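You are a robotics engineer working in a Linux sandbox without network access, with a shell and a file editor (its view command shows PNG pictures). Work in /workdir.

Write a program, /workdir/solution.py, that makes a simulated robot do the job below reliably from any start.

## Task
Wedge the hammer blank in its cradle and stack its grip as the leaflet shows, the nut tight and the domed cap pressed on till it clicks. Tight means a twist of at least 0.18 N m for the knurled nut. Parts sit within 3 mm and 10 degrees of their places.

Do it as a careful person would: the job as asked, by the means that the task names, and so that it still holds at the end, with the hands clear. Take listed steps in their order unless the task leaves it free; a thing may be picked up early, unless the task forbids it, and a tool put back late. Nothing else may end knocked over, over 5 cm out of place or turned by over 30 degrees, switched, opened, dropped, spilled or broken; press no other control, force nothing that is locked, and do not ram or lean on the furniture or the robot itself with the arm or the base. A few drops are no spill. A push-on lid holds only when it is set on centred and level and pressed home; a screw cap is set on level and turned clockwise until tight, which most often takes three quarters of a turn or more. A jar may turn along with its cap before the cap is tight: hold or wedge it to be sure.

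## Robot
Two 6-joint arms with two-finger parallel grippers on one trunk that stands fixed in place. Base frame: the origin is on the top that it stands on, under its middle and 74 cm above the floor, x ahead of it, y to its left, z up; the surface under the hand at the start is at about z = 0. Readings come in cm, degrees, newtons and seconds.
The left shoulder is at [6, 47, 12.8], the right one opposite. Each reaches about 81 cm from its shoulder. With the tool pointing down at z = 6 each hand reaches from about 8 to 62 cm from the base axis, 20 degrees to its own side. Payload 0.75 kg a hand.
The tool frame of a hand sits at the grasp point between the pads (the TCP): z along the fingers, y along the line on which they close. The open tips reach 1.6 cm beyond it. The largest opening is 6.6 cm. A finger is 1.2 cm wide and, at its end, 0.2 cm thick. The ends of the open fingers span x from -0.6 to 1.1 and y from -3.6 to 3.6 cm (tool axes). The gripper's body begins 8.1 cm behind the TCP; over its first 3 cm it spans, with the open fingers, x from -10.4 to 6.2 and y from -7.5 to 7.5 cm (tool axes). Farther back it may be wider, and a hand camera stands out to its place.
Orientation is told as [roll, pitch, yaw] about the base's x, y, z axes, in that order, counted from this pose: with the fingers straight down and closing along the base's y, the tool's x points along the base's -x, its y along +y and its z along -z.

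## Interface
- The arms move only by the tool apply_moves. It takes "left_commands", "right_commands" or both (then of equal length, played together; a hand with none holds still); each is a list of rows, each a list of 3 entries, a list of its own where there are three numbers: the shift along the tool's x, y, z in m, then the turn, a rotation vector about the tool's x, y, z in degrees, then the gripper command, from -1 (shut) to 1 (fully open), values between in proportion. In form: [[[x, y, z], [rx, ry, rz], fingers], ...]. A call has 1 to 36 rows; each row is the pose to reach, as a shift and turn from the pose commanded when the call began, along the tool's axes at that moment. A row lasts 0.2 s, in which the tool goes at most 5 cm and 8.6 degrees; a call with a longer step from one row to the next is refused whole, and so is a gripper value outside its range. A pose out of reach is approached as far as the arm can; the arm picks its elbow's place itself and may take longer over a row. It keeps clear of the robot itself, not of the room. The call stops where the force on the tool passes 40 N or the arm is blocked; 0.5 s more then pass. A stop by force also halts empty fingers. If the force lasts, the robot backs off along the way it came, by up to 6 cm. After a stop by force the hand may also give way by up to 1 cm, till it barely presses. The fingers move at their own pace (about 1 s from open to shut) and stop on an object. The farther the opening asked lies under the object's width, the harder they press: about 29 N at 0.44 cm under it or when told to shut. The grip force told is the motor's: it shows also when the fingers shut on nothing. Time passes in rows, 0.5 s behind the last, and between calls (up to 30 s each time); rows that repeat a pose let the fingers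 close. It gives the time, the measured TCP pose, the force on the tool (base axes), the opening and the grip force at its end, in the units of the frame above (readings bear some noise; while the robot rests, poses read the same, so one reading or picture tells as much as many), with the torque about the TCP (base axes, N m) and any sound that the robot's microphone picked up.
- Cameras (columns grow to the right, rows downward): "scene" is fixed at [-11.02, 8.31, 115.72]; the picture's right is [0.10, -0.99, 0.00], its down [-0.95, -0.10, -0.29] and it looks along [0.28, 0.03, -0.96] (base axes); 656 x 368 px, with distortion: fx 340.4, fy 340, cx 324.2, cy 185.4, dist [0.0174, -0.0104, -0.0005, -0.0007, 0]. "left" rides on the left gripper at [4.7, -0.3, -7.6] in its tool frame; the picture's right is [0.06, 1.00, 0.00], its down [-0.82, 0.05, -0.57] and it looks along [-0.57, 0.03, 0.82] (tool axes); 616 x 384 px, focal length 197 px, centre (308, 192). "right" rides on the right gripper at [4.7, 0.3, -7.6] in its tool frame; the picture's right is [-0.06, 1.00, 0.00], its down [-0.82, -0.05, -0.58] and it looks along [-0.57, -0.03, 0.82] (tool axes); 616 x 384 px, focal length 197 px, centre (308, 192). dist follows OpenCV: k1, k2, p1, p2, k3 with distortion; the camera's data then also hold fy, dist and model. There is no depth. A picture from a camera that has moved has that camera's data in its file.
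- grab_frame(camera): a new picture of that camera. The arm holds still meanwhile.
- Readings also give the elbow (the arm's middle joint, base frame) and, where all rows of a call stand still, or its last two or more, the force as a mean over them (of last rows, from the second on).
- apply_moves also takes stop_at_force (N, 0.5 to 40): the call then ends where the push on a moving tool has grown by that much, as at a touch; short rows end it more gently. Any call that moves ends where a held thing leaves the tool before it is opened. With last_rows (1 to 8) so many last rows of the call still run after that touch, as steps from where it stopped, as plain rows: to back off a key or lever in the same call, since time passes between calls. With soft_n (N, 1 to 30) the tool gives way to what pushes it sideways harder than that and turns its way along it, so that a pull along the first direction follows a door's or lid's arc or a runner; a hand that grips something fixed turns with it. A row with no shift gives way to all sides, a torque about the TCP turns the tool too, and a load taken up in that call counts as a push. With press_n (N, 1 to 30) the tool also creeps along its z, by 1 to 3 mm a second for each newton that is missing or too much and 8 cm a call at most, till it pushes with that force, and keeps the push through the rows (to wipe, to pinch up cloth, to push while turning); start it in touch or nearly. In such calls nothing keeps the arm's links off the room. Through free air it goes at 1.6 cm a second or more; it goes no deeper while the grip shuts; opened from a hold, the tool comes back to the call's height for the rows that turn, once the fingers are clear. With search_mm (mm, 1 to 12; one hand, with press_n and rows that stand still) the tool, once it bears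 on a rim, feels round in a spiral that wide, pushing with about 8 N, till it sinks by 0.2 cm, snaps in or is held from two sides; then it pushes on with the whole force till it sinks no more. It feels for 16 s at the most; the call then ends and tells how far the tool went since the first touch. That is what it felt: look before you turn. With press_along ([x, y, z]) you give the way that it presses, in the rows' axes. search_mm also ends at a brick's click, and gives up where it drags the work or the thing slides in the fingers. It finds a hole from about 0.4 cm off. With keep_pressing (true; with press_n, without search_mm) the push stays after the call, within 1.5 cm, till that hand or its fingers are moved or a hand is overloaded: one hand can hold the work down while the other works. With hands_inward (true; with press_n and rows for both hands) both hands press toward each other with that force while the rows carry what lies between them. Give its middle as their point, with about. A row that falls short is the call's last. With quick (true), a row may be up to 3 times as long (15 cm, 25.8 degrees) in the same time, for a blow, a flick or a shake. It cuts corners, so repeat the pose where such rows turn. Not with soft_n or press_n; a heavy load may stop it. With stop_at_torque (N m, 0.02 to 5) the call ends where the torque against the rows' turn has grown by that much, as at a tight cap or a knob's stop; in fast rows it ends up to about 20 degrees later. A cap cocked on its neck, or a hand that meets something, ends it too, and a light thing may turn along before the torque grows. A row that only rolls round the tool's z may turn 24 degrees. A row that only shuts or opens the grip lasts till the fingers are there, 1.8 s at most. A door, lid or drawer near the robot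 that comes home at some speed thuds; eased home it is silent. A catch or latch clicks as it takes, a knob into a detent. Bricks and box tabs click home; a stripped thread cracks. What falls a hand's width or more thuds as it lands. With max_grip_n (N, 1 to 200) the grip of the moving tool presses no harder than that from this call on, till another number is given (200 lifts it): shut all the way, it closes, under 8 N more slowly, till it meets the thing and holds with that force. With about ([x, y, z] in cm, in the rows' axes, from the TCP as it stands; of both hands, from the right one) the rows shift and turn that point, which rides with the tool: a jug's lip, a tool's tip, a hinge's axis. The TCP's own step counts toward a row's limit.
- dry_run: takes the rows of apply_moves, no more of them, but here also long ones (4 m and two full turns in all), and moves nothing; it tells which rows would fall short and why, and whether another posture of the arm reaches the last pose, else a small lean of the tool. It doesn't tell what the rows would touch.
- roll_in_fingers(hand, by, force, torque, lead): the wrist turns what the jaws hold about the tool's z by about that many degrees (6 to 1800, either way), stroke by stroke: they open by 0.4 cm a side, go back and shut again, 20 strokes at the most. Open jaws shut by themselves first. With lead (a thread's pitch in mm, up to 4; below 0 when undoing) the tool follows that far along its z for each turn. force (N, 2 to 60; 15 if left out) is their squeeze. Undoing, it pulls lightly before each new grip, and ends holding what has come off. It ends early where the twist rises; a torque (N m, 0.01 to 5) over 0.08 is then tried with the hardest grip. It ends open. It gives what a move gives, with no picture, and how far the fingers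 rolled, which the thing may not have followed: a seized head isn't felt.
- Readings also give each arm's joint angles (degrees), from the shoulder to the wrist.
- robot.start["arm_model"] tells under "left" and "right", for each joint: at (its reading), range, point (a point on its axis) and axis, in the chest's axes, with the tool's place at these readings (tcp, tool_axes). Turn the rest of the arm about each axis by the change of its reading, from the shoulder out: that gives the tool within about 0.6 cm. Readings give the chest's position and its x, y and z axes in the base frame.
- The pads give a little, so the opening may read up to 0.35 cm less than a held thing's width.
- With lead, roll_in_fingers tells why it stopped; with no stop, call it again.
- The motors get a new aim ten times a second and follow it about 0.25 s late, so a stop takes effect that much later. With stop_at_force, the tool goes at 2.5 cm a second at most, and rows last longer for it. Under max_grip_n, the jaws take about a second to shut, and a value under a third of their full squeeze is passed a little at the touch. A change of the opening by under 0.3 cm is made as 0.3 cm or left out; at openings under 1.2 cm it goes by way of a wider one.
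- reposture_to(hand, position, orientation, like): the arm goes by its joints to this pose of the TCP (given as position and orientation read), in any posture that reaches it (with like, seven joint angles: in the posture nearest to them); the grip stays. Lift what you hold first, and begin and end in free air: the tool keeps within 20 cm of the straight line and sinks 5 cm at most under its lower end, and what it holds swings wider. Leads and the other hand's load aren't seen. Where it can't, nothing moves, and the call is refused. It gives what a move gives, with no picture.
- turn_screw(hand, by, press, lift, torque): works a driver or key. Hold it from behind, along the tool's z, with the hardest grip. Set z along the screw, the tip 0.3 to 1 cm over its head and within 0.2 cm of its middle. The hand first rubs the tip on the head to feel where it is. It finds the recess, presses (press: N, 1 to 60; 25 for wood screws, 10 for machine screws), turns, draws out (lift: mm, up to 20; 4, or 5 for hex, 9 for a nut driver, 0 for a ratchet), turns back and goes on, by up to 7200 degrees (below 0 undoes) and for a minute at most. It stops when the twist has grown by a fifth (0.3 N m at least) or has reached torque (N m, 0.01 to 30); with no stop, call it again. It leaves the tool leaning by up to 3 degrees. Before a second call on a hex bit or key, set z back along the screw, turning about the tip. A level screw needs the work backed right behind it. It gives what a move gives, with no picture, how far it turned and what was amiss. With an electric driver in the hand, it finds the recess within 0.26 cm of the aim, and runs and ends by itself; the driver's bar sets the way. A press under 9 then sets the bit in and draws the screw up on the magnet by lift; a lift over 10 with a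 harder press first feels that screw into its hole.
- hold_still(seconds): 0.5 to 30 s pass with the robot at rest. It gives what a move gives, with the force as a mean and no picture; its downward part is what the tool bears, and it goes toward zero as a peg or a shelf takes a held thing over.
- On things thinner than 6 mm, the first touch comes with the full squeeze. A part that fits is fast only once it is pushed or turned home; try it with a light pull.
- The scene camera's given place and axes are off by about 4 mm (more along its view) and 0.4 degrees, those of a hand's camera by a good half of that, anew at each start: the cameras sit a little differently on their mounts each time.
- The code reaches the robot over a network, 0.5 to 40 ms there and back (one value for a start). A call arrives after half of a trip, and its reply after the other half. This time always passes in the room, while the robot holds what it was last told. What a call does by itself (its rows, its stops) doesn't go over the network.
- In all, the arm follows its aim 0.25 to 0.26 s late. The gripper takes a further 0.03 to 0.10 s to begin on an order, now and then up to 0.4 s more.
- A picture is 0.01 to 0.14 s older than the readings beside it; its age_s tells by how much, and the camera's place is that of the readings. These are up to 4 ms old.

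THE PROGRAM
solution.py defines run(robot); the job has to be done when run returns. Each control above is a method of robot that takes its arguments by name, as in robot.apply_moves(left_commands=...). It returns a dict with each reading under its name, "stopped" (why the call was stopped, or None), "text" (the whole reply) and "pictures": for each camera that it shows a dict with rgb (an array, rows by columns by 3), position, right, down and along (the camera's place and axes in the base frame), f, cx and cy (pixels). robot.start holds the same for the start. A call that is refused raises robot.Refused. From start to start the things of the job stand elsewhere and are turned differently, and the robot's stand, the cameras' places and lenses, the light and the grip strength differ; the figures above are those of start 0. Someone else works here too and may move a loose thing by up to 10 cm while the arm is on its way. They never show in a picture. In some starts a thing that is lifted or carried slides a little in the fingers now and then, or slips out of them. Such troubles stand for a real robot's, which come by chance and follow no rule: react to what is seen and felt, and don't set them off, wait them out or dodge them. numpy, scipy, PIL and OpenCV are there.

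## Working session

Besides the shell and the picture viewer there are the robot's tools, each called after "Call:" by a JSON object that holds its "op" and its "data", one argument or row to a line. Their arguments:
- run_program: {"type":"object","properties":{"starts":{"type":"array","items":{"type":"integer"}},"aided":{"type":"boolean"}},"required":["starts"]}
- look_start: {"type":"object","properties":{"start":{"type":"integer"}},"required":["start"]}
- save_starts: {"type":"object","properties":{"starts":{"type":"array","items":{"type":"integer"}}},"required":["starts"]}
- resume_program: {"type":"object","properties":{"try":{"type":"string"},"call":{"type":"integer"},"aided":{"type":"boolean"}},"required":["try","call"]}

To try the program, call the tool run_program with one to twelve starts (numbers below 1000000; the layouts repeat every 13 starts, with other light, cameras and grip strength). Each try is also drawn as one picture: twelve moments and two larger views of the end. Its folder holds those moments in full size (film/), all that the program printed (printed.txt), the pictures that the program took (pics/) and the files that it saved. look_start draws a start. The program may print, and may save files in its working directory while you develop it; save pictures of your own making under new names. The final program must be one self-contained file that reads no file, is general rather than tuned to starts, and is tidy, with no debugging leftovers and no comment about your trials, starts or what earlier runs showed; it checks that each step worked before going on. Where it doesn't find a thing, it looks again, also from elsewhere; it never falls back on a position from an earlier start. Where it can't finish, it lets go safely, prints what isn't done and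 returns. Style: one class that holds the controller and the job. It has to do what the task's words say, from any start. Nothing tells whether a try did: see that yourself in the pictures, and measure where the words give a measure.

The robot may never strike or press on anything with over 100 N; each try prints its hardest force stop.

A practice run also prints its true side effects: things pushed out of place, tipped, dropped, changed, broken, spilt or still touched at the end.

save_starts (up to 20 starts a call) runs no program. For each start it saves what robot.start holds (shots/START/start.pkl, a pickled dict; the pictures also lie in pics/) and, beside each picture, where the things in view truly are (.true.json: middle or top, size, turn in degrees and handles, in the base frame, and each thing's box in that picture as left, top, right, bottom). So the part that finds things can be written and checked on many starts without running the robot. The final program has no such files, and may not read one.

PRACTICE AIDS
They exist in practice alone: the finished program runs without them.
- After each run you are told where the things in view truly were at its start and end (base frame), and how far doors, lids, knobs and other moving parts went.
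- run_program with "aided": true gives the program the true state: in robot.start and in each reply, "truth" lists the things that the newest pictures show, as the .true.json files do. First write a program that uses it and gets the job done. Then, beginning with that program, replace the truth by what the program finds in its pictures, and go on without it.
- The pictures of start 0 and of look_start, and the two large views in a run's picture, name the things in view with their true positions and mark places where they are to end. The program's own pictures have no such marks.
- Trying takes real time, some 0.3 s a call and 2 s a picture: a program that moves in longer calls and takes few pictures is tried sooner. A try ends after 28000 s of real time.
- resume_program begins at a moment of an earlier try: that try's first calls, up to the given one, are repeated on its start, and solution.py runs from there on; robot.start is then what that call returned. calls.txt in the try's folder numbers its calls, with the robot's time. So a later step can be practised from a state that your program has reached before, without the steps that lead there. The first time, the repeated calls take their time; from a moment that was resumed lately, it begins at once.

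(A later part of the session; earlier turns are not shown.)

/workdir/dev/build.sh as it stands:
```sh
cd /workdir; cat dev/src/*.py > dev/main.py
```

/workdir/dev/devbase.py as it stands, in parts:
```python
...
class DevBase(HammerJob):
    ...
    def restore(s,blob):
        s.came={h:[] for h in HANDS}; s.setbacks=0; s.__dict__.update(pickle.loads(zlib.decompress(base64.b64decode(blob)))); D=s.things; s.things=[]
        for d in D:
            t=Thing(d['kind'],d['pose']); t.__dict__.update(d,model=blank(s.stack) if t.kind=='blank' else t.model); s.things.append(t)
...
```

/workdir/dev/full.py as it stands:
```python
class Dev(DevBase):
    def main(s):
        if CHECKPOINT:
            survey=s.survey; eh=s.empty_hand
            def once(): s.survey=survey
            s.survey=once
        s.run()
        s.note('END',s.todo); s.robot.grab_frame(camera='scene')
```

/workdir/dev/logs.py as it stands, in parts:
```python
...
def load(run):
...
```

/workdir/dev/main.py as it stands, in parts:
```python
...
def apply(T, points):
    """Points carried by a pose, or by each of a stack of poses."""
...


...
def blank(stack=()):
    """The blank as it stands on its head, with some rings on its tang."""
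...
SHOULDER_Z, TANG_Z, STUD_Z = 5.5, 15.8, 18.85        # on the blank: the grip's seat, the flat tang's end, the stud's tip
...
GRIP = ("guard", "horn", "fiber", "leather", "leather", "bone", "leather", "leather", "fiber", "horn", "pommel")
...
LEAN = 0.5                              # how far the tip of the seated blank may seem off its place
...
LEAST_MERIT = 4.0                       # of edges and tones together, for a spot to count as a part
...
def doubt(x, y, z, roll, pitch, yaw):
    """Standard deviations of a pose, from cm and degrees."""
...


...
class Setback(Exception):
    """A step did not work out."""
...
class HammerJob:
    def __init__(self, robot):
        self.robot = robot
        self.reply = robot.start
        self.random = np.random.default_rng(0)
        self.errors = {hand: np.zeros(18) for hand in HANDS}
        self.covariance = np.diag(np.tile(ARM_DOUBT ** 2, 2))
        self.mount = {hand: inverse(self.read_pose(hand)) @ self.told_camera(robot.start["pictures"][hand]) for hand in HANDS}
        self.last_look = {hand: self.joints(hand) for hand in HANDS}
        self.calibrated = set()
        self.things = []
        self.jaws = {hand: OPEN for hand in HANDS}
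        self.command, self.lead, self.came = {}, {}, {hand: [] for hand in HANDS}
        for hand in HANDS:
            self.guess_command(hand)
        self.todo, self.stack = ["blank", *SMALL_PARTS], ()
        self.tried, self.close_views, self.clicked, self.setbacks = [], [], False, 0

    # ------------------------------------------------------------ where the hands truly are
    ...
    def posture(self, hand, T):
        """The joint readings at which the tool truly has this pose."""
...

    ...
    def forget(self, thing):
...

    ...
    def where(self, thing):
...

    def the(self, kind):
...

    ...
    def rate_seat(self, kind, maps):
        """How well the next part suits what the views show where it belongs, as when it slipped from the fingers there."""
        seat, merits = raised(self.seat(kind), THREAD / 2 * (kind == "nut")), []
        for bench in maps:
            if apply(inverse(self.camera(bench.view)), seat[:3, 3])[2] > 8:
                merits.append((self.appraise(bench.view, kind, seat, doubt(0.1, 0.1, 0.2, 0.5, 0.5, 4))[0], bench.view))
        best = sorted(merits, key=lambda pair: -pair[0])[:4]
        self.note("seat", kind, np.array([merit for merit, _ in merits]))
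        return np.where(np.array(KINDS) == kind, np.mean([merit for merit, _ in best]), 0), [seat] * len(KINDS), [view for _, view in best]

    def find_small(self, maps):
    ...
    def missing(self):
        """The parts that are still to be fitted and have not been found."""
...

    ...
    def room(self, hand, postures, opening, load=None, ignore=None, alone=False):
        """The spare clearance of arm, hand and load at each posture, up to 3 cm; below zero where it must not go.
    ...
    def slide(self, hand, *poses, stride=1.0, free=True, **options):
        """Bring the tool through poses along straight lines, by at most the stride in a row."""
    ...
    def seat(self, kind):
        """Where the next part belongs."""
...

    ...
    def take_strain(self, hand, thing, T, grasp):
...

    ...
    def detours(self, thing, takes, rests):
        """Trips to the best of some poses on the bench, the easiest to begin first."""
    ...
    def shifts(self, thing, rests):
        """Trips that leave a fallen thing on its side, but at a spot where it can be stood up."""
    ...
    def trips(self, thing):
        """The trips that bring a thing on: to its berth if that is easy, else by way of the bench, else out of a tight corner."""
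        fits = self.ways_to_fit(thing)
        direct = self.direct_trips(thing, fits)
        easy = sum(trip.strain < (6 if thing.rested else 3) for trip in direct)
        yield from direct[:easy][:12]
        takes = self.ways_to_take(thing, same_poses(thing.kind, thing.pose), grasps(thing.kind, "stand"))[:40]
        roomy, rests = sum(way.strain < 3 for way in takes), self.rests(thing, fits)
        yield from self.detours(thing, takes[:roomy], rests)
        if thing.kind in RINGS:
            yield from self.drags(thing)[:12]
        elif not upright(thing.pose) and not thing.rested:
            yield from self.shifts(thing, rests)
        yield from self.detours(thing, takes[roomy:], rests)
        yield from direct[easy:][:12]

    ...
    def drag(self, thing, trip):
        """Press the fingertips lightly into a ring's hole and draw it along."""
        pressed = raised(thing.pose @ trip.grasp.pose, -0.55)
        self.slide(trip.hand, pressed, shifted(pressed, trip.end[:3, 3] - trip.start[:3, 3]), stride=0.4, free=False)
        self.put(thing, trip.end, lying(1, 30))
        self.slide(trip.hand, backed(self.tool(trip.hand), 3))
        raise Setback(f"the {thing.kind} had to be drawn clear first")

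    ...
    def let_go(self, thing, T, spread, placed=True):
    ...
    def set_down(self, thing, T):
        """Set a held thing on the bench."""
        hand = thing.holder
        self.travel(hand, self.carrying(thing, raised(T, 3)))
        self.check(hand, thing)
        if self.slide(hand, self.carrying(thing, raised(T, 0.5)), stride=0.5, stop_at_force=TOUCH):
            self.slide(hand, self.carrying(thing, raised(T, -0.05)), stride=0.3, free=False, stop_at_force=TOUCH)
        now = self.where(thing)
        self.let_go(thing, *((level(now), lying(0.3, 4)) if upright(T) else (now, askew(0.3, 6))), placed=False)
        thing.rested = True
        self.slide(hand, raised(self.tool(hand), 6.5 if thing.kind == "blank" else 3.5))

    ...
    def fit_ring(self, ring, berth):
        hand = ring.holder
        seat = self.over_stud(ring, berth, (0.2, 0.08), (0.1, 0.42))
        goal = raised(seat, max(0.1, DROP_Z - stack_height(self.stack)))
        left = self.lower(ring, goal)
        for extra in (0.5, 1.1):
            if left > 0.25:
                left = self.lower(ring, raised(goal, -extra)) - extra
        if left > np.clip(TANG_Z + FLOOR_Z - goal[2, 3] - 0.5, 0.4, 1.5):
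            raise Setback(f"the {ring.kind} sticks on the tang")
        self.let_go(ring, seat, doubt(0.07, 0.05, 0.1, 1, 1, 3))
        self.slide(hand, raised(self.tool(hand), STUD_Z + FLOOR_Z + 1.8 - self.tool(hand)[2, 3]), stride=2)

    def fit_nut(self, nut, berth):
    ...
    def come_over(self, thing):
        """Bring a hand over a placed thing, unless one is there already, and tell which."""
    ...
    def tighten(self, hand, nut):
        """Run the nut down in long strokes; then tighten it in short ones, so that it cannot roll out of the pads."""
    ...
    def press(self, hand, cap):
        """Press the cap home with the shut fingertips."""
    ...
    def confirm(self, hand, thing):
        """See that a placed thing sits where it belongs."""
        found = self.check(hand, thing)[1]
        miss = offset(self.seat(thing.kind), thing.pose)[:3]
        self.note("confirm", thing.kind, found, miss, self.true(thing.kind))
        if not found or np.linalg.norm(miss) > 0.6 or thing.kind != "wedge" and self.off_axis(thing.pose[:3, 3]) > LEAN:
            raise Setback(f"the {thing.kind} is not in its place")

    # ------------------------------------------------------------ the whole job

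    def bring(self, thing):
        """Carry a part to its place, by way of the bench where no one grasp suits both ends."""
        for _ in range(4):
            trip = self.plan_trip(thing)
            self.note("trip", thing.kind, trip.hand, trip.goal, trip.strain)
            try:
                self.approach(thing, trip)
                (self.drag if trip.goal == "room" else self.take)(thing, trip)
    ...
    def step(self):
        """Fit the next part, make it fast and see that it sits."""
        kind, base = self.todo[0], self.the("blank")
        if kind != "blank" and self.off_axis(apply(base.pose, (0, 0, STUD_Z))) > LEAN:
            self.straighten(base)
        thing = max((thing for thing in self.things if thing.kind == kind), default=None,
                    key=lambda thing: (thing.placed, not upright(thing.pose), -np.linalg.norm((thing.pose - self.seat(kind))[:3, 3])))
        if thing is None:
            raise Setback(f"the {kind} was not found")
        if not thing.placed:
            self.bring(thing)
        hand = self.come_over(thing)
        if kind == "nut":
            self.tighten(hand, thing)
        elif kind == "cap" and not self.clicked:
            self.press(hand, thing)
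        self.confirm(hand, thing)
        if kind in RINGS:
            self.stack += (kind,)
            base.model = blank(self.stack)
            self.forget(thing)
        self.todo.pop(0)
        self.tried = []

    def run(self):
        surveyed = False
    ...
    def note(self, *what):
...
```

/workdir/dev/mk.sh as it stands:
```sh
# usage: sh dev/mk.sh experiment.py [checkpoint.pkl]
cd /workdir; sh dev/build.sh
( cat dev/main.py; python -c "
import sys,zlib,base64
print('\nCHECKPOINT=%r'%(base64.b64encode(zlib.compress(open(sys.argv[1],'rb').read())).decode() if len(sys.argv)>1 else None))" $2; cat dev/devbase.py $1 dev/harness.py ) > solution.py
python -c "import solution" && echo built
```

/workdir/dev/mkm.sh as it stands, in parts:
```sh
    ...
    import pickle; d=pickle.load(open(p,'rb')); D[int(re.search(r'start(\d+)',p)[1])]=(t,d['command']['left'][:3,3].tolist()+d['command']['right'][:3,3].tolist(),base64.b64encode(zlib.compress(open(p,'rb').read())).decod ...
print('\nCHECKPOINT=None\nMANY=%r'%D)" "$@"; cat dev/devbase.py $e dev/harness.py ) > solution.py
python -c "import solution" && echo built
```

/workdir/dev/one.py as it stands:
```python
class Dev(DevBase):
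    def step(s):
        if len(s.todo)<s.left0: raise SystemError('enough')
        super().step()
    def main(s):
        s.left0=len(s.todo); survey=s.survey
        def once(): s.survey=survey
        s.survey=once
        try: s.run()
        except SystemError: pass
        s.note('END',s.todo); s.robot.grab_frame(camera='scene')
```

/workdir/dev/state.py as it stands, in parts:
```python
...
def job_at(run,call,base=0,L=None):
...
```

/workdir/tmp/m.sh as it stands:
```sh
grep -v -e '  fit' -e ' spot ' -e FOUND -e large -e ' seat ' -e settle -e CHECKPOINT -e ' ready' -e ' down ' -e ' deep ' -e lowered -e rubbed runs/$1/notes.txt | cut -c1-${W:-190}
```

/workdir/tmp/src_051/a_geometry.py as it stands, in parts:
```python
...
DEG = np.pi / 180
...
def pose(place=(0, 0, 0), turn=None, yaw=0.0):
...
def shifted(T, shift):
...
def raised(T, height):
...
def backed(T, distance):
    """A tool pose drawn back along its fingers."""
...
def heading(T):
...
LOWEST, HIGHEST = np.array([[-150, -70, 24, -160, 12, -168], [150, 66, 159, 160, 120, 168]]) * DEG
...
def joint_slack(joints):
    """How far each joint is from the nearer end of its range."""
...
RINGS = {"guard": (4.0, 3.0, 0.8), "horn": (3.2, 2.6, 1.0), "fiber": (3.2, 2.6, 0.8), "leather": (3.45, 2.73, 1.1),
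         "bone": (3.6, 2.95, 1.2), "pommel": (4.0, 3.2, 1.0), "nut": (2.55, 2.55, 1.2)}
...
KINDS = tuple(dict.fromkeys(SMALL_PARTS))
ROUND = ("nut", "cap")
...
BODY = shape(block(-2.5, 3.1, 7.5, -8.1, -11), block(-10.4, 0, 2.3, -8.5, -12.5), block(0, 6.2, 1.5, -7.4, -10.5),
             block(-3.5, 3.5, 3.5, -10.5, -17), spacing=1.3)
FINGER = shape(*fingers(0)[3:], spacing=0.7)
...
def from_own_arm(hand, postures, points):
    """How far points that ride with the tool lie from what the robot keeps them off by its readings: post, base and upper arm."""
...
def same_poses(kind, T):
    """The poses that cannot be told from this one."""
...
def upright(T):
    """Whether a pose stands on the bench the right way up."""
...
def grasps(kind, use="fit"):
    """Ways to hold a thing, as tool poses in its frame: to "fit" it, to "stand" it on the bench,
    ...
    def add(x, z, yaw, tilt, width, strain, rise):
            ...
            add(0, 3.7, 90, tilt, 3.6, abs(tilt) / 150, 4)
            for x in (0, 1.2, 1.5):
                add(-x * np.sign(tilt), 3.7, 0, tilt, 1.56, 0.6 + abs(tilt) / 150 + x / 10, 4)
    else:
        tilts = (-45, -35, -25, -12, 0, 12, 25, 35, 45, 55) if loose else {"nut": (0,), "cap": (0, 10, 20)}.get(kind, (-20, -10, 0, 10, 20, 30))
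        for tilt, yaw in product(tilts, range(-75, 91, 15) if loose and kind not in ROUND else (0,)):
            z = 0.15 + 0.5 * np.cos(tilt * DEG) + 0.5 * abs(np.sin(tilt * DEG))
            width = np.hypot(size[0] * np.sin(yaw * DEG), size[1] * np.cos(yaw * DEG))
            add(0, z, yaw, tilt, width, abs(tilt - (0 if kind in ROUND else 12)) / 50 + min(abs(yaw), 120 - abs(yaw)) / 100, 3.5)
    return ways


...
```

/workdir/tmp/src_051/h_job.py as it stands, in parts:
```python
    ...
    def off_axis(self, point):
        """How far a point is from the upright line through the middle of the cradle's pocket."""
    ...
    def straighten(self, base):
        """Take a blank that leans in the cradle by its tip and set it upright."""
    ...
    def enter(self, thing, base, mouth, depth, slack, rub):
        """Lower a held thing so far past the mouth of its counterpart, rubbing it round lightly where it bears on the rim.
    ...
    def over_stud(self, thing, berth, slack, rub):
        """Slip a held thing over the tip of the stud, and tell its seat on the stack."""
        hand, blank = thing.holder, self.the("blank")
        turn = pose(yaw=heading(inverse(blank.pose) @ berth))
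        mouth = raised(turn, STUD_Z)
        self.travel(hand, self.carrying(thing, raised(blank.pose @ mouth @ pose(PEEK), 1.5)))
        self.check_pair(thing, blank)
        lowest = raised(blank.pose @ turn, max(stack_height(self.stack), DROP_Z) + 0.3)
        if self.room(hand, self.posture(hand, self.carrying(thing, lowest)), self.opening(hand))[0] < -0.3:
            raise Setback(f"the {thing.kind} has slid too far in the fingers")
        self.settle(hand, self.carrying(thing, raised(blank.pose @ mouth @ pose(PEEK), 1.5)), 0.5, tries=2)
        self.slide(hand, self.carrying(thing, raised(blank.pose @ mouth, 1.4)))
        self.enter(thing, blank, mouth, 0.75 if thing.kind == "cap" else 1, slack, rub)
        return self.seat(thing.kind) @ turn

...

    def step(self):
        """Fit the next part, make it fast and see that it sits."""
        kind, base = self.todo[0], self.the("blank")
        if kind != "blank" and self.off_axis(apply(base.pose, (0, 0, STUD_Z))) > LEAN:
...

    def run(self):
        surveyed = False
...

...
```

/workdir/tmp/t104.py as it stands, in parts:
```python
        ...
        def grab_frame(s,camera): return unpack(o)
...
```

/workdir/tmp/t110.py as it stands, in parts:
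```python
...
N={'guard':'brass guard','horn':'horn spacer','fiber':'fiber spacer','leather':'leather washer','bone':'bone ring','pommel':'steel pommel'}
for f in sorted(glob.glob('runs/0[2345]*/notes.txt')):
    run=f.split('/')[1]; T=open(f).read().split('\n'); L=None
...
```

```bash
cd /workdir; cat > tmp/t111.py <<'E'
import sys;sys.path.insert(0,'/workdir/dev')
from state import *
np.set_printoptions(precision=1,suppress=True,linewidth=200)
L=load('051_start138')
j=job_at('051_start138',217,L=L)
print(j.errors['right'][:6]/DEG,j.errors['right'][6:9]); print(LOWEST/DEG,HIGHEST/DEG)
g=j.the('guard'); print(g.pose[:3,3],heading(g.pose)/DEG)
h='right'
for st in same_poses('guard',g.pose):
  for gr in grasps('guard','stand'):
    T=st@gr.pose
    P=np.array([j.posture(h,backed(T,d)) for d in np.linspace(0,gr.rise,4)])
    sl=joint_slack(P).min(0)
    if sl.min()<-3*DEG: continue
    sp=j.room(h,P,gr.opening,ignore=g,alone=True)
    finger = FINGER.cloud + [0, gr.opening / 2, 0]; gp=np.r_[BODY.cloud, finger, finger * [1, -1, 1]]
    own=from_own_arm(h,P,gp)
    if sp.min()>-1.3: print('w%.2f'%gr.width,'z',T[:3,2],'x',T[:3,0],'slack',sl.min()/DEG,sl.argmin(),sp,own.min(1)-0.6,gp[own[0].argmin()],'%.1f'%j.take_strain(h,g,st,gr))
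E
python tmp/t111.py | head -50; sed -n 300,328p dev/src/a_geometry.py
```

```text
[ 0.4 -0.3 -0.7 -0.2 -2.3 -2.3] [-0.3 -0.1 -0.2]
[-150.  -70.   24. -160.   12. -168.] [150.  66. 159. 160. 120. 168.]
[  3.8 -34.8  -0. ] 85.52734868859918
w3.00 z [-0.1 -0.7 -0.7] x [-0.1 -0.7  0.7] slack 21.084705937796308 2 [-0.9 -0.6 -0.4  0.5] [-0.9 -0.6 -0.4  0.5] [ 1.2 -2.4 -0.2] inf
w3.08 z [ 0.1 -0.7 -0.7] x [ 0.1 -0.7  0.7] slack 21.43649728829566 2 [-0.3 -0.4  0.2  1. ] [-0.3 -0.4  0.2  1. ] [ 1.2  2.4 -0.2] 4.6
w3.28 z [ 0.3 -0.6 -0.7] x [ 0.3 -0.6  0.7] slack 20.80316547319819 2 [-0.7 -0.7 -0.4  0.4] [-0.7 -0.7 -0.4  0.4] [ 1.3  3.5 -0.7] inf
w3.00 z [-0.  -0.6 -0.8] x [-0.1 -0.8  0.6] slack 16.152592854952292 2 [-1.1 -1.  -0.8 -0.1] [-1.1 -1.  -0.8 -0.1] [ 1.3 -3.4 -0.7] inf
w3.08 z [ 0.1 -0.6 -0.8] x [ 0.1 -0.8  0.6] slack 16.459941488558123 2 [-0.7 -0.4 -0.2  0.5] [-0.7 -0.4 -0.2  0.5] [ 1.2 -2.4 -0.2] inf
w3.28 z [ 0.2 -0.5 -0.8] x [ 0.4 -0.7  0.6] slack 15.90657764591636 2 [-1.1 -0.9 -0.8 -0.2] [-1.1 -0.9 -0.8 -0.2] [ 1.4  2.6 -0.9] inf
w3.08 z [ 0.1 -0.4 -0.9] x [ 0.2 -0.9  0.4] slack 11.191795296802558 2 [-0.9 -0.8 -0.6 -0.1] [-0.9 -0.8 -0.6 -0.1] [ 1.4 -2.5 -0.9] inf
    ends = np.array([[(-0.33, 0.04, 1.03), (-2.62, 0.68, -5.25)], [(0.83, 0.23, 1.56), (1.85, 2.43, -3.53)],
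                     [(-0.06, 0.75, -5.59), (-1.57, 0.73, -5.6)], [(0, 0, 1.6), (0.75, 0, 1.6)]]) + (0, OPEN / 2, 0)
    edges = np.c_[np.r_[ends, ends * (1, -1, 1)].reshape(8, 6), np.tile([0, 0, -1, 0, 0, -1, 0], (8, 1))]
    return SimpleNamespace(solids=(), edges=edges, middle=np.zeros(3), size=np.full(3, 12.0), radius=0)


def block(x0, x1, half, z0, z1):
    return solid(box(x0, x1, -half, half, z0), box(x0, x1, -half, half, z1))


# The gripper behind its fingers: the rail, the housing, the camera and the motor.
BODY = shape(block(-2.5, 3.1, 7.5, -8.1, -11), block(-10.4, 0, 2.3, -8.5, -12.5), block(0, 6.2, 1.5, -7.4, -10.5),
             block(-3.5, 3.5, 3.5, -10.5, -17), spacing=1.3)
FINGER = shape(*fingers(0)[3:], spacing=0.7)
SHAPES["jaws"] = open_jaws()


def depth_in(parts, points):
    """How far points lie outside the nearest of some convex bodies; below zero inside."""
    return np.min([(points @ part.normals.T - part.depths).max(-1) for part in parts], axis=0)


def from_post(points):
    """How far points lie from the camera post."""
    x, y, z = np.moveaxis(points, -1, 0)
    return np.min([np.maximum(np.hypot(x, y) - 5.1, z - 6.3), np.maximum(np.hypot(x, y) - 3.1, z - 10.5),
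                   np.hypot(x + 0.5 + np.clip(z - 10, 0, 40) * 0.32, y) - 2.2], axis=0)
```

```bash
cd /workdir; python - <<'E'
import sys
sys.path.insert(0,'/workdir/dev'); from ed import sub
sub('a_','''            add(0, z, yaw, tilt, width, abs(tilt - (0 if kind in ROUND else 12)) / 50 + min(abs(yaw), 120 - abs(yaw)) / 100, 3.5)
''','''            skew = (size[0] ** 2 - size[1] ** 2) * abs(np.sin(2 * yaw * DEG)) / (4 * width)    # of the contacts; more squeezes an oval out
            if skew < 0.35:
                add(0, z, yaw, tilt, width, abs(tilt - (0 if kind in ROUND else 12)) / 50 + min(abs(yaw), 120 - abs(yaw)) / 100, 3.5)
''')
sub('g_','''        pressed = raised(thing.pose @ trip.grasp.pose, -0.55)
        self.slide(trip.hand, pressed, shifted(pressed, trip.end[:3, 3] - trip.start[:3, 3]), stride=0.4, free=False)
''','''        pressed = raised(thing.pose @ trip.grasp.pose, -0.85)
        self.slide(trip.hand, *[pressed] * 5, shifted(pressed, trip.end[:3, 3] - trip.start[:3, 3]), stride=0.4, free=False)
''')
sub('f_','''        if thing.kind in RINGS:
            yield from self.drags(thing)[:12]
        elif not upright(thing.pose) and not thing.rested:
            yield from self.shifts(thing, rests)
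        yield from self.detours(thing, takes[roomy:], rests)
''','''        if thing.kind not in RINGS and not upright(thing.pose) and not thing.rested:
            yield from self.shifts(thing, rests)
        drags = self.drags(thing)[:12] if thing.kind in RINGS else []
        yield from merge(drags, self.detours(thing, takes[roomy:], rests), key=lambda trip: trip.strain)
''')
sub('c_','''        self.tried, self.close_views, self.clicked, self.setbacks = [], [], False, 0
''','''        self.tried, self.close_views, self.setbacks = [], [], 0
        self.threaded, self.clicked = False, False
''')
sub('h_','''        self.let_go(ring, seat, doubt(0.07, 0.05, 0.1, 1, 1, 3))
''','''        self.let_go(ring, seat, doubt(0.07, 0.05, 0.1, 1, 1, 3))
        self.threaded = True
''')
sub('d_','''        """How well the next part suits what the views show where it belongs, as when it slipped from the fingers there."""
''','''        """How well the next part suits what the views show where it belongs.

        A ring that was let go on the tang counts as there, however dim it looks, unless it shows plainly on the bench.
        """
''')
sub('d_','''        return np.where(np.array(KINDS) == kind, np.mean([merit for merit, _ in best]), 0), [seat] * len(KINDS), [view for _, view in best]
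''','''        merit = max(np.mean([merit for merit, _ in best]), (LEAST_MERIT + 0.7) * self.threaded)
        return np.where(np.array(KINDS) == kind, merit, 0), [seat] * len(KINDS), [view for _, view in best]
''')
sub('h_','''        if not thing.placed:
            self.bring(thing)
        hand = self.come_over(thing)
        if kind == "nut":
            self.tighten(hand, thing)
        elif kind == "cap" and not self.clicked:
            self.press(hand, thing)
        self.confirm(hand, thing)
''','''        if not thing.placed:
            self.threaded = False
            self.bring(thing)
            self.make_fast(thing)
        elif not self.threaded:
            self.make_fast(thing)
''')
sub('h_','''        self.tried = []

    def run''','''        self.tried, self.threaded = [], False

    def run''')
sub('h_','''    # ------------------------------------------------------------ the whole job
''','''    def make_fast(self, thing):
        """Tighten a placed nut or press a placed cap home, and see that the part sits."""
        hand = self.come_over(thing)
        if thing.kind == "nut":
            self.tighten(hand, thing)
        elif thing.kind == "cap" and not self.clicked:
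            self.press(hand, thing)
        self.confirm(hand, thing)

    # ------------------------------------------------------------ the whole job
''')
s=open('dev/devbase.py').read()
s=s.replace("s.setbacks=0; s.__dict__","s.setbacks=0; s.threaded=False; s.__dict__"); open('dev/devbase.py','w').write(s)
E
head -22 dev/src/a_geometry.py; ls runs/051_start134/*.pkl
```

```text
"""Wedge the hammer blank in its cradle, stack its grip, tighten the nut and press the cap on.

Lengths are in cm and angles in radians unless said otherwise; poses are 4 x 4 matrices.
Every picture refines one Kalman filter that holds the errors of both arms and the poses of the things.
"""
import re
from collections import Counter
from functools import cache, partial
from itertools import product
from types import SimpleNamespace

import cv2
import numpy as np
from scipy.optimize import linear_sum_assignment
from scipy.sparse.csgraph import dijkstra
from scipy.spatial.transform import Rotation

DEG = np.pi / 180
HANDS = ("left", "right")
SIDE = {"left": 1, "right": -1}


runs/051_start134/cp_00blank_30.pkl
runs/051_start134/cp_01wedge_49.pkl
runs/051_start134/cp_02guard_108.pkl
runs/051_start134/cp_02guard_75.pkl
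runs/051_start134/cp_03horn_152.pkl
runs/051_start134/cp_03horn_230.pkl
runs/051_start134/cp_03horn_307.pkl
runs/051_start134/cp_03horn_335.pkl
runs/051_start134/cp_03horn_368.pkl
runs/051_start134/cp_03horn_396.pkl
runs/051_start134/cp_03horn_453.pkl
runs/051_start134/log.pkl
```

```bash
cd /workdir; python - <<'E'
import sys
sys.path.insert(0,'/workdir/dev'); from ed import sub
sub('a_','from functools import cache, partial\n','from functools import cache, partial\nfrom heapq import merge\n')
sub('h_','''        if not thing.placed:
            self.threaded = False
            self.bring(thing)
            self.make_fast(thing)
        elif not self.threaded:
            self.make_fast(thing)
''','''        found_on_tang = thing.placed and self.threaded
        if not thing.placed:
            self.threaded = False
            self.bring(thing)
        if not found_on_tang:
            self.make_fast(thing)
''')
E
sh dev/mk.sh dev/one.py runs/051_start134/cp_03horn_152.pkl
```

```text
built
```

Call:
{"op": "resume_program", "data": {
  "try": "051_start134",
  "call": 152,
  "aided": true
}}

```text
start 134: the program ran to its end; ended at 382 s after 29 calls; force stops 0; side effects: none; picture: runs/052_start134/film.png
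truly, at the start (base frame, cm): forged hammer blank middle [27.2, 24.1, 9.4], turned -89.0 degrees; oak wedge middle [28.5, -13.6, 2.3], turned -110.0 degrees; brass guard middle [7.3, -32.8, 0.4], turned -115.0 degrees; horn spacer middle [11.7, 9.7, 0.5], turned -113.0 degrees; fiber spacer middle [20.7, -22.4, 0.4], turned -110.0 degrees; leather washer middle [26.8, 40.1, 0.6], turned -124.0 degrees; leather washer middle [5.9, -19.9, 0.6], turned -70.0 degrees; bone ring middle [7.1, 29.0, 0.6], turned -79.0 degrees; leather washer middle [13.8, -33.1, 0.6], turned -60.0 degrees; leather washer middle [5.2, 8.9, 0.6], turned -134.0 degrees; fiber spacer middle [11.8, 29.6, 0.4], turned -92.0 degrees; horn spacer middle [17.8, -15.5, 0.5], turned -94.0 degrees; steel pommel middle [17.6, 28.2, 0.5], turned -94.0 degrees; knurled nut middle [3.1, -14.6, 0.6], turned -92.0 degrees; domed cap middle [19.9, -27.2, 0.8], turned -65.0 degrees; mug middle [49.0, -44.5, 4.8], turned -99.0 degrees
truly, at the end (base frame, cm): forged hammer blank middle [18.0, 2.9, 10.2], turned -90.0 degrees; oak wedge middle [20.2, 3.1, 3.1], turned 90.0 degrees; brass guard middle [18.0, 3.0, 6.7], turned -89.0 degrees; horn spacer middle [18.1, 3.0, 7.6], turned -91.0 degrees; fiber spacer middle [20.7, -22.4, 0.4], turned -110.0 degrees; leather washer middle [5.9, -19.9, 0.6], turned -70.0 degrees; bone ring middle [7.1, 29.0, 0.6], turned -79.0 degrees; leather washer middle [13.8, -33.1, 0.6], turned -60.0 degrees; leather washer middle [5.2, 8.9, 0.6], turned -134.0 degrees; fiber spacer middle [11.8, 29.6, 0.4], turned -92.0 degrees; horn spacer middle [17.8, -15.5, 0.5], turned -94.0 degrees; steel pommel middle [17.6, 28.2, 0.5], turned -94.0 degrees; knurled nut middle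 [3.1, -14.6, 0.6], turned -92.0 degrees; domed cap middle [19.9, -27.2, 0.8], turned -65.0 degrees; leaflet middle [45.1, 19.3, 13.3], turned -90.0 degrees; mug middle [49.0, -44.5, 4.8], turned -99.0 degrees
Setback: enough.
calls 29 real 38 cpu 3
```

```bash
cd /workdir; cat > dev/e29.py <<'E'
class Dev(DevBase):
    def confirm(s,hand,thing):
        super().confirm(hand,thing)
        if thing.kind in ('horn','pommel') or len(s.todo) in (10,7): raise Setback('forced')
    def main(s):
        survey=s.survey
        def once(): s.survey=survey
        s.survey=once
        s.run()
        s.note('END',s.todo); s.robot.grab_frame(camera='scene')
E
sh dev/mk.sh dev/e29.py runs/051_start134/cp_03horn_152.pkl
```

```text
built
```

Call:
{"op": "resume_program", "data": {
  "try": "051_start134",
  "call": 152,
  "aided": true
}}

```text
start 134: the program ran to its end; ended at 1478 s after 574 calls; force stops 0; side effects: none; picture: runs/053_start134/film.png
truly, at the start (base frame, cm): forged hammer blank middle [27.2, 24.1, 9.4], turned -89.0 degrees; oak wedge middle [28.5, -13.6, 2.3], turned -110.0 degrees; brass guard middle [7.3, -32.8, 0.4], turned -115.0 degrees; horn spacer middle [11.7, 9.7, 0.5], turned -113.0 degrees; fiber spacer middle [20.7, -22.4, 0.4], turned -110.0 degrees; leather washer middle [26.8, 40.1, 0.6], turned -124.0 degrees; leather washer middle [5.9, -19.9, 0.6], turned -70.0 degrees; bone ring middle [7.1, 29.0, 0.6], turned -79.0 degrees; leather washer middle [13.8, -33.1, 0.6], turned -60.0 degrees; leather washer middle [5.2, 8.9, 0.6], turned -134.0 degrees; fiber spacer middle [11.8, 29.6, 0.4], turned -92.0 degrees; horn spacer middle [17.8, -15.5, 0.5], turned -94.0 degrees; steel pommel middle [17.6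, 28.2, 0.5], turned -94.0 degrees; knurled nut middle [3.1, -14.6, 0.6], turned -92.0 degrees; domed cap middle [19.9, -27.2, 0.8], turned -65.0 degrees; mug middle [49.0, -44.5, 4.8], turned -99.0 degrees
truly, at the end (base frame, cm): forged hammer blank middle [18.0, 3.0, 10.2], turned -91.0 degrees; oak wedge middle [20.2, 3.1, 3.1], turned 90.0 degrees; brass guard middle [18.0, 3.0, 6.7], turned -90.0 degrees; horn spacer middle [18.0, 3.0, 7.6], turned -90.0 degrees; fiber spacer middle [18.0, 3.0, 8.5], turned -93.0 degrees; leather washer middle [18.0, 3.0, 13.9], turned -91.0 degrees; leather washer middle [18.0, 3.0, 10.5], turned -91.0 degrees; bone ring middle [18.0, 3.0, 11.7], turned 89.0 degrees; leather washer middle [18.0, 3.0, 12.8], turned 89.0 degrees; leather washer middle [18.0, 3.0, 9.4], turned -91.0 degrees; fiber spacer middle [18.0, 3.0, 14.9], turned 90.0 degrees; horn spacer middle [18.0, 3.0, 15.8], turned -91.0 degrees; steel pommel middle [18.1, 3.0, 16.8], turned 89.0 degrees; knurled nut middle [18.0, 3.0, 17.8], turned 152.0 degrees; domed cap middle [18.0, 3.0, 19.5], turned -94.0 degrees; leaflet middle [45.1, 19.3, 13.3], turned -90.0 degrees
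Setback: forced.
Setback: forced.
Setback: forced.
Setback: forced.
Setback: forced.
The hammer is done.
calls 574 real 1323 cpu 165
```

```bash
cd /workdir; grep -e SETBACK -e ' seat ' -e 'confirm' -e BUG runs/053_start134/notes.txt | cut -c1-150; grep FOUND runs/053_start134/notes.txt | grep -o '[a-z]*\*([^)]*)\|MISSING.*' | tr '\n' ' '; sh dev/mk.sh dev/one.py runs/051_start138/cp_02guard_99.pkl
```

```text
180 382s confirm horn True [ 0.    0.01 -0.01] [([18.0, 3.0, 7.6], -88.0, [3.2, 2.6, 1.0]), ([17.8, -15.5, 0.5], -94.0, [3.2, 2.6, 1.0])]
180 382s SETBACK forced
209 444s seat horn [ 1.33 -4.13  3.89  3.37  4.44  3.17  3.82  0.66  1.94  0.31  2.43  2.04]
235 511s confirm fiber True [-0.04 -0.01  0.09] [([18.0, 3.0, 8.5], -92.0, [3.2, 2.6, 0.8]), ([11.8, 29.6, 0.4], -92.0, [3.2, 2.6, 0.8])]
260 555s confirm leather True [-0.01 -0.04  0.04] [([26.8, 40.1, 0.6], -124.0, [3.4, 2.7, 1.1]), ([5.9, -19.9, 0.6], -70.0, [3.4, 2.7, 1.1]), ([13.8, 
260 555s SETBACK forced
289 614s seat leather [ 4.88 -3.94  4.24  4.16  2.95  4.7   4.47  3.32  3.2   2.25  3.72  3.61]
318 694s confirm leather True [-0.02  0.01  0.1 ] [([26.8, 40.1, 0.6], -124.0, [3.4, 2.7, 1.1]), ([18.1, 2.9, 10.6], -90.0, [3.4, 2.7, 1.1]), ([13.8, 
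343 737s confirm bone True [-0.01 -0.02  0.12] [([18.0, 3.0, 11.7], 90.0, [3.6, 2.9, 1.2])]
388 813s confirm leather True [-0.01 -0.01  0.04] [([26.8, 40.1, 0.6], -124.0, [3.4, 2.7, 1.1]), ([18.0, 3.0, 10.5], -90.0, [3.4, 2.7, 1.1]), ([18.0, 
388 813s SETBACK forced
417 873s seat leather [-4.37 -3.16  6.17  5.91 -4.21  6.45  5.81  6.6   4.63  5.64  6.    6.19]
439 934s confirm leather True [-0.01 -0.04 -0.03] [([18.0, 3.0, 13.9], -90.0, [3.4, 2.7, 1.1]), ([18.0, 3.0, 10.5], -90.0, [3.4, 2.7, 1.1]), ([18.0, 3
463 971s confirm fiber True [ 0.03 -0.05  0.09] [([18.0, 3.0, 8.5], -92.0, [3.2, 2.6, 0.8]), ([18.0, 3.0, 14.9], 91.0, [3.2, 2.6, 0.8])]
487 1010s confirm horn True [-0.04  0.04 -0.02] [([18.0, 3.0, 7.6], -88.0, [3.2, 2.6, 1.0]), ([18.0, 3.0, 15.8], -90.0, [3.2, 2.6, 1.0])]
487 1010s SETBACK forced
516 1070s seat horn [-5.77 -2.96  4.27  3.84 -3.49  4.41  3.87  3.28  2.74  4.47  3.02  2.68]
541 1134s confirm pommel True [-0.06 -0.03 -0.05] [([18.0, 3.0, 16.7], 91.0, [4.0, 3.2, 1.0])]
541 1134s SETBACK forced
570 1192s seat pommel [-2.76 -5.24  3.37  3.07 -3.93  3.47  3.56  3.23  3.35  4.21  1.81  2.87]
696 1433s confirm nut True [0.14 0.03 0.01] [([18.0, 3.0, 17.8], 152.0, [2.7, 2.7, 1.2])]
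722 1471s confirm cap True [-0.    0.04  0.17] [([18.0, 3.0, 19.5], -94.0, [1.6, 1.6, 1.6])]
blank*(18.7,3.1) wedge*(20.8,3.3) horn*(18.7,3.1) MISSING 0 blank*(18.7,3.2) wedge*(20.8,3.2) leather*(18.7,3.2) MISSING 0 blank*(18.7,3.1) wedge*(20.8,3.2) leather*(18.7,3.2) MISSING 0 blank*(18.7,3.1) wedge*(20.8,3.2) horn*(18.7,3.1) MISSING 0 blank*(18.7,3.2) wedge*(20.8,3.2) pommel*(18.7,3.2) MISSING 0 built
```

Call:
{"op": "resume_program", "data": {
  "try": "051_start138",
  "call": 99,
  "aided": true
}}

```text
start 138: the program ran to its end; ended at 390 s after 84 calls; force stops 0; side effects: none; picture: runs/054_start138/film.png
truly, at the start (base frame, cm): forged hammer blank middle [25.5, 27.1, 9.4], turned -64.0 degrees; oak wedge middle [19.1, -13.4, 2.3], turned -57.0 degrees; brass guard middle [0.4, -34.7, 0.4], turned -140.0 degrees; horn spacer middle [3.1, 9.6, 0.5], turned -92.0 degrees; fiber spacer middle [6.6, -12.3, 0.4], turned -94.0 degrees; leather washer middle [-2.2, 33.1, 0.6], turned -116.0 degrees; leather washer middle [9.7, -18.9, 0.6], turned -78.0 degrees; bone ring middle [-4.5, 23.6, 0.6], turned -79.0 degrees; leather washer middle [17.8, -25.1, 0.6], turned -82.0 degrees; leather washer middle [10.0, 16.0, 0.6], turned -80.0 degrees; fiber spacer middle [14.4, 33.2, 0.4], turned -83.0 degrees; horn spacer middle [-3.3, -11.7, 0.5], turned -71.0 degrees; steel pommel middle [9.5, 28.9, 0.5], turned -93.0 degrees; knurled nut middle [13.2, -13.3, 0.6], turned -77.0 degrees; domed cap middle [23.9, -21.9, 0.8], turned -102.0 degrees; leaflet middle [44.3, 12.8, 13.3], turned -91.0 degrees
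truly, at the end (base frame, cm): forged hammer blank middle [13.0, 3.0, 10.2], turned -90.0 degrees; oak wedge middle [15.1, 3.0, 3.1], turned 88.0 degrees; brass guard middle [12.9, 3.0, 6.7], turned -90.0 degrees; horn spacer middle [3.1, 9.6, 0.5], turned -92.0 degrees; fiber spacer middle [6.6, -12.3, 0.4], turned -94.0 degrees; leather washer middle [-2.2, 33.1, 0.6], turned -116.0 degrees; leather washer middle [9.7, -18.9, 0.6], turned -78.0 degrees; bone ring middle [-4.5, 23.6, 0.6], turned -79.0 degrees; leather washer middle [17.8, -25.1, 0.6], turned -82.0 degrees; leather washer middle [10.0, 16.0, 0.6], turned -80.0 degrees; fiber spacer middle [14.4, 33.2, 0.4], turned -83.0 degrees; horn spacer middle [-3.3, -11.7, 0.5], turned -71.0 degrees; steel pommel middle [9.5, 28.9, 0.5], turned -93.0 degrees; knurled nut middle [13.2, -13.3, 0.6], turned -77.0 degrees; domed cap middle [23.9, -21.9, 0.8], turned -102.0 degrees; leaflet middle [44.3, 12.8, 13.3], turned -91.0 degrees
Setback: the guard had to be drawn clear first.
Setback: enough.
calls 84 real 181 cpu 45
```

```bash
cd /workdir; sed -i 's#runs/0\[2345\]\*#runs/05[4-9]*#' tmp/t110.py; python tmp/t110.py; python - <<'E'
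import glob,re,numpy as np
for f in sorted(glob.glob('/workdir/runs/0[345]*/notes.txt')):
    L=[l for l in open(f).read().split('\n')]
    for i,l in enumerate(L):
        if 'SETBACK' in l and 'left the tool' in l:
            w=next((k for k in L[i::-1] if ' width ' in k),'0 0s width ?')
            prev=[k.split()[2] for k in L[:i] if k and k.split()[2] in('ready','down','deep','lowered','width')][-1:]
            print(f.split('/')[3],w.split()[3],'calls after grasp',int(l.split()[0])-int(w.split()[0]),re.search(r'row \d+',l)[0],prev,end=' | ')
A=[]
for f in sorted(glob.glob('/workdir/runs/04[279]*/notes.txt')+glob.glob('/workdir/runs/051*/notes.txt')):
    if 'start134' in f: continue
    for l in open(f):
        m=re.match(r'\d+ \S+ seat (\w+) \[(.*)\]',l)
        if m and m[1]!='wedge': A.append((m[1],np.sort(np.array(m[2].split(),float))[-4:].mean()))
print()
for k in sorted({a for a,b in A}): print(k,np.unique(np.round([b for a,b in A if a==k],1)))
E
```

```text
054_start138 104 guard room 2.30 [0.4, -34.7, 0.4] moved [5. 4.] ori [49.9, 1.1, -168.2] obl -30 [2.68, 2.43] SETBACK the guard had to be draw
030_start41 pommel calls after grasp 1 row 8 ['width'] | 040_start66 wedge calls after grasp 3 row 7 ['width'] | 042_start79 fiber calls after grasp 13 row 4 ['deep'] | 042_start79 fiber calls after grasp 15 row 5 ['deep'] | 042_start87 fiber calls after grasp 3 row 8 ['width'] | 045_start90 blank calls after grasp 7 row 10 ['width'] | 049_start123 fiber calls after grasp 5 row 3 ['width'] | 049_start127 pommel calls after grasp 1 row 6 ['width'] | 050_start124 guard calls after grasp 13 row 23 ['width'] | 051_start136 fiber calls after grasp 9 row 7 ['ready'] | 051_start139 pommel calls after grasp 1 row 7 ['width'] | 
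bone [1.5 1.7 1.8 1.9 2. ]
fiber [2.  2.4 2.8 2.9 3.2 3.3 3.7 3.8 6.4]
guard [1.5 1.6 1.9 2.1 2.3 2.4]
horn [-2.3 -1.2]
leather [0.7 2.6 3.7 4.6]
nut [-1.  -0.6  0.   0.5  1.5  1.6  1.7  1.8  2.1  3.4  3.5  4.5]
pommel [-0.3  0.   0.4  0.6]
```

```bash
cd /workdir; python - <<'E'
import sys
sys.path.insert(0,'/workdir/dev'); from ed import sub
sub('d_','''        """How well the next part suits what the views show where it belongs.

        A ring that was let go on the tang counts as there, however dim it looks, unless it shows plainly on the bench.
        """
''','''        """How well the next part suits what the views show where it belongs, as when it slipped from the fingers there."""
''')
sub('d_','''        merit = max(np.mean([merit for merit, _ in best]), (LEAST_MERIT + 0.7) * self.threaded)
        return np.where(np.array(KINDS) == kind, merit, 0), [seat] * len(KINDS), [view for _, view in best]
''','''        merit = np.mean([merit for merit, _ in best])
        return np.where(np.array(KINDS) == kind, merit, 0), [seat] * len(KINDS), [view for _, view in best]
''')
sub('h_','''        self.threaded = True
''','')
sub('h_','''        self.enter(thing, blank, mouth, 0.75 if''','''        self.threaded = thing.kind in GRIP
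        self.enter(thing, blank, mouth, 0.75 if''')
sub('g_','''        thing.rested = True
''','''        thing.rested, self.threaded = True, False
''')
s=open('dev/src/h_job.py').read()
a=s.index('    def make_fast'); b=s.index('    # ------------------------------------------------------------ the whole job')
s=s[:a]+s[b:]
a=s.index('    def step(self)'); b=s.index('    def run(self)')
s=s[:a]+'''    def install(self, kind):
        """Fit a part of some kind, make it fast and see that it sits."""
        thing = max((thing for thing in self.things if thing.kind == kind), default=None,
                    key=lambda thing: (thing.placed, not upright(thing.pose), -np.linalg.norm((thing.pose - self.seat(kind))[:3, 3])))
        if thing is None:
            raise Setback(f"the {kind} was not found")
        if not thing.placed:
            self.threaded = False
            self.bring(thing)
        hand = self.come_over(thing)
        if kind == "nut":
            self.tighten(hand, thing)
        elif kind == "cap" and not self.clicked:
            self.press(hand, thing)
        self.confirm(hand, thing)

    def seated(self, kind):
        return [thing for thing in self.things if thing.kind == kind and thing.placed]

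    def step(self):
        """Install the next part. A ring that went over the stud and has shown up nowhere else is on the tang, however dim it looks."""
        kind, base = self.todo[0], self.the("blank")
        if kind != "blank" and self.off_axis(apply(base.pose, (0, 0, STUD_Z))) > LEAN:
            self.straighten(base)
        if not (self.threaded and (self.seated(kind) or kind in self.missing())):
            self.install(kind)
        if kind in RINGS:
            self.stack += (kind,)
            base.model = blank(self.stack)
            for thing in self.seated(kind):
                self.forget(thing)
        self.todo.pop(0)
        self.tried, self.threaded = [], False

'''+s[b:]
open('dev/src/h_job.py','w').write(s)
E
sh dev/mk.sh dev/one.py runs/051_start138/cp_02guard_217.pkl
```

```text
built
```

Call:
{"op": "resume_program", "data": {
  "try": "051_start138",
  "call": 217,
  "aided": true
}}

```text
start 138: the program ran to its end; ended at 584 s after 43 calls; force stops 0; side effects: none; picture: runs/055_start138/film.png
truly, at the start (base frame, cm): forged hammer blank middle [25.5, 27.1, 9.4], turned -64.0 degrees; oak wedge middle [19.1, -13.4, 2.3], turned -57.0 degrees; brass guard middle [0.4, -34.7, 0.4], turned -140.0 degrees; horn spacer middle [3.1, 9.6, 0.5], turned -92.0 degrees; fiber spacer middle [6.6, -12.3, 0.4], turned -94.0 degrees; leather washer middle [-2.2, 33.1, 0.6], turned -116.0 degrees; leather washer middle [9.7, -18.9, 0.6], turned -78.0 degrees; bone ring middle [-4.5, 23.6, 0.6], turned -79.0 degrees; leather washer middle [17.8, -25.1, 0.6], turned -82.0 degrees; leather washer middle [10.0, 16.0, 0.6], turned -80.0 degrees; fiber spacer middle [14.4, 33.2, 0.4], turned -83.0 degrees; horn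 spacer middle [-3.3, -11.7, 0.5], turned -71.0 degrees; steel pommel middle [9.5, 28.9, 0.5], turned -93.0 degrees; knurled nut middle [13.2, -13.3, 0.6], turned -77.0 degrees; domed cap middle [23.9, -21.9, 0.8], turned -102.0 degrees; leaflet middle [44.3, 12.8, 13.3], turned -91.0 degrees
truly, at the end (base frame, cm): forged hammer blank middle [13.0, 3.0, 10.2], turned -91.0 degrees; oak wedge middle [15.1, 3.0, 3.1], turned 88.0 degrees; brass guard middle [13.0, 2.9, 6.7], turned 89.0 degrees; horn spacer middle [3.1, 9.6, 0.5], turned -92.0 degrees; fiber spacer middle [6.6, -12.3, 0.4], turned -94.0 degrees; leather washer middle [-2.2, 33.1, 0.6], turned -116.0 degrees; leather washer middle [9.7, -18.9, 0.6], turned -78.0 degrees; bone ring middle [-4.5, 23.6, 0.6], turned -79.0 degrees; leather washer middle [17.8, -25.1, 0.6], turned -82.0 degrees; leather washer middle [10.0, 16.0, 0.6], turned -80.0 degrees; fiber spacer middle [14.4, 33.2, 0.4], turned -83.0 degrees; horn spacer middle [-3.3, -11.7, 0.5], turned -71.0 degrees; steel pommel middle [9.5, 28.9, 0.5], turned -93.0 degrees; knurled nut middle [13.2, -13.3, 0.6], turned -77.0 degrees; domed cap middle [23.9, -21.9, 0.8], turned -102.0 degrees; grip chart middle [39.2, -24.1, 13.3], turned -88.0 degrees
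Setback: enough.
calls 43 real 81 cpu 8
```

```bash
cd /workdir; sh tmp/m.sh 055_start138; python tmp/t110.py
```

```text
219 508s trip guard right bench 5.91
221 512s recognise guard 5.14 [ 0.77  5.11 -2.61 -1.96 -0.69 -2.03 -1.41  2.6  -3.23]
225 518s width guard 2.96 3.08
237 548s trip guard left berth 0.57
239 552s recognise guard 5.22 [-1.74  5.31 -3.68 -2.82 -0.99 -1.06 -0.81  1.35 -5.41]
244 560s width guard 2.90 3.00
259 583s confirm guard True [-0.01  0.01  0.06] [([13.0, 2.9, 6.7], 89.0, [4.0, 3.0, 0.8])]
259 583s END ['horn', 'fiber', 'leather', 'leather', 'bone', 'leather', 'leather', 'fiber', 'horn', 'pommel', 'nut', 'cap']
054_start138 104 guard room 2.30 [0.4, -34.7, 0.4] moved [5. 4.] ori [49.9, 1.1, -168.2] obl -30 [2.68, 2.43] SETBACK the guard had to be draw
```

```bash
cd /workdir; sh dev/mk.sh dev/full.py; mkdir -p tmp/src_056; cp dev/src/* tmp/src_056/
```

```text
built
```

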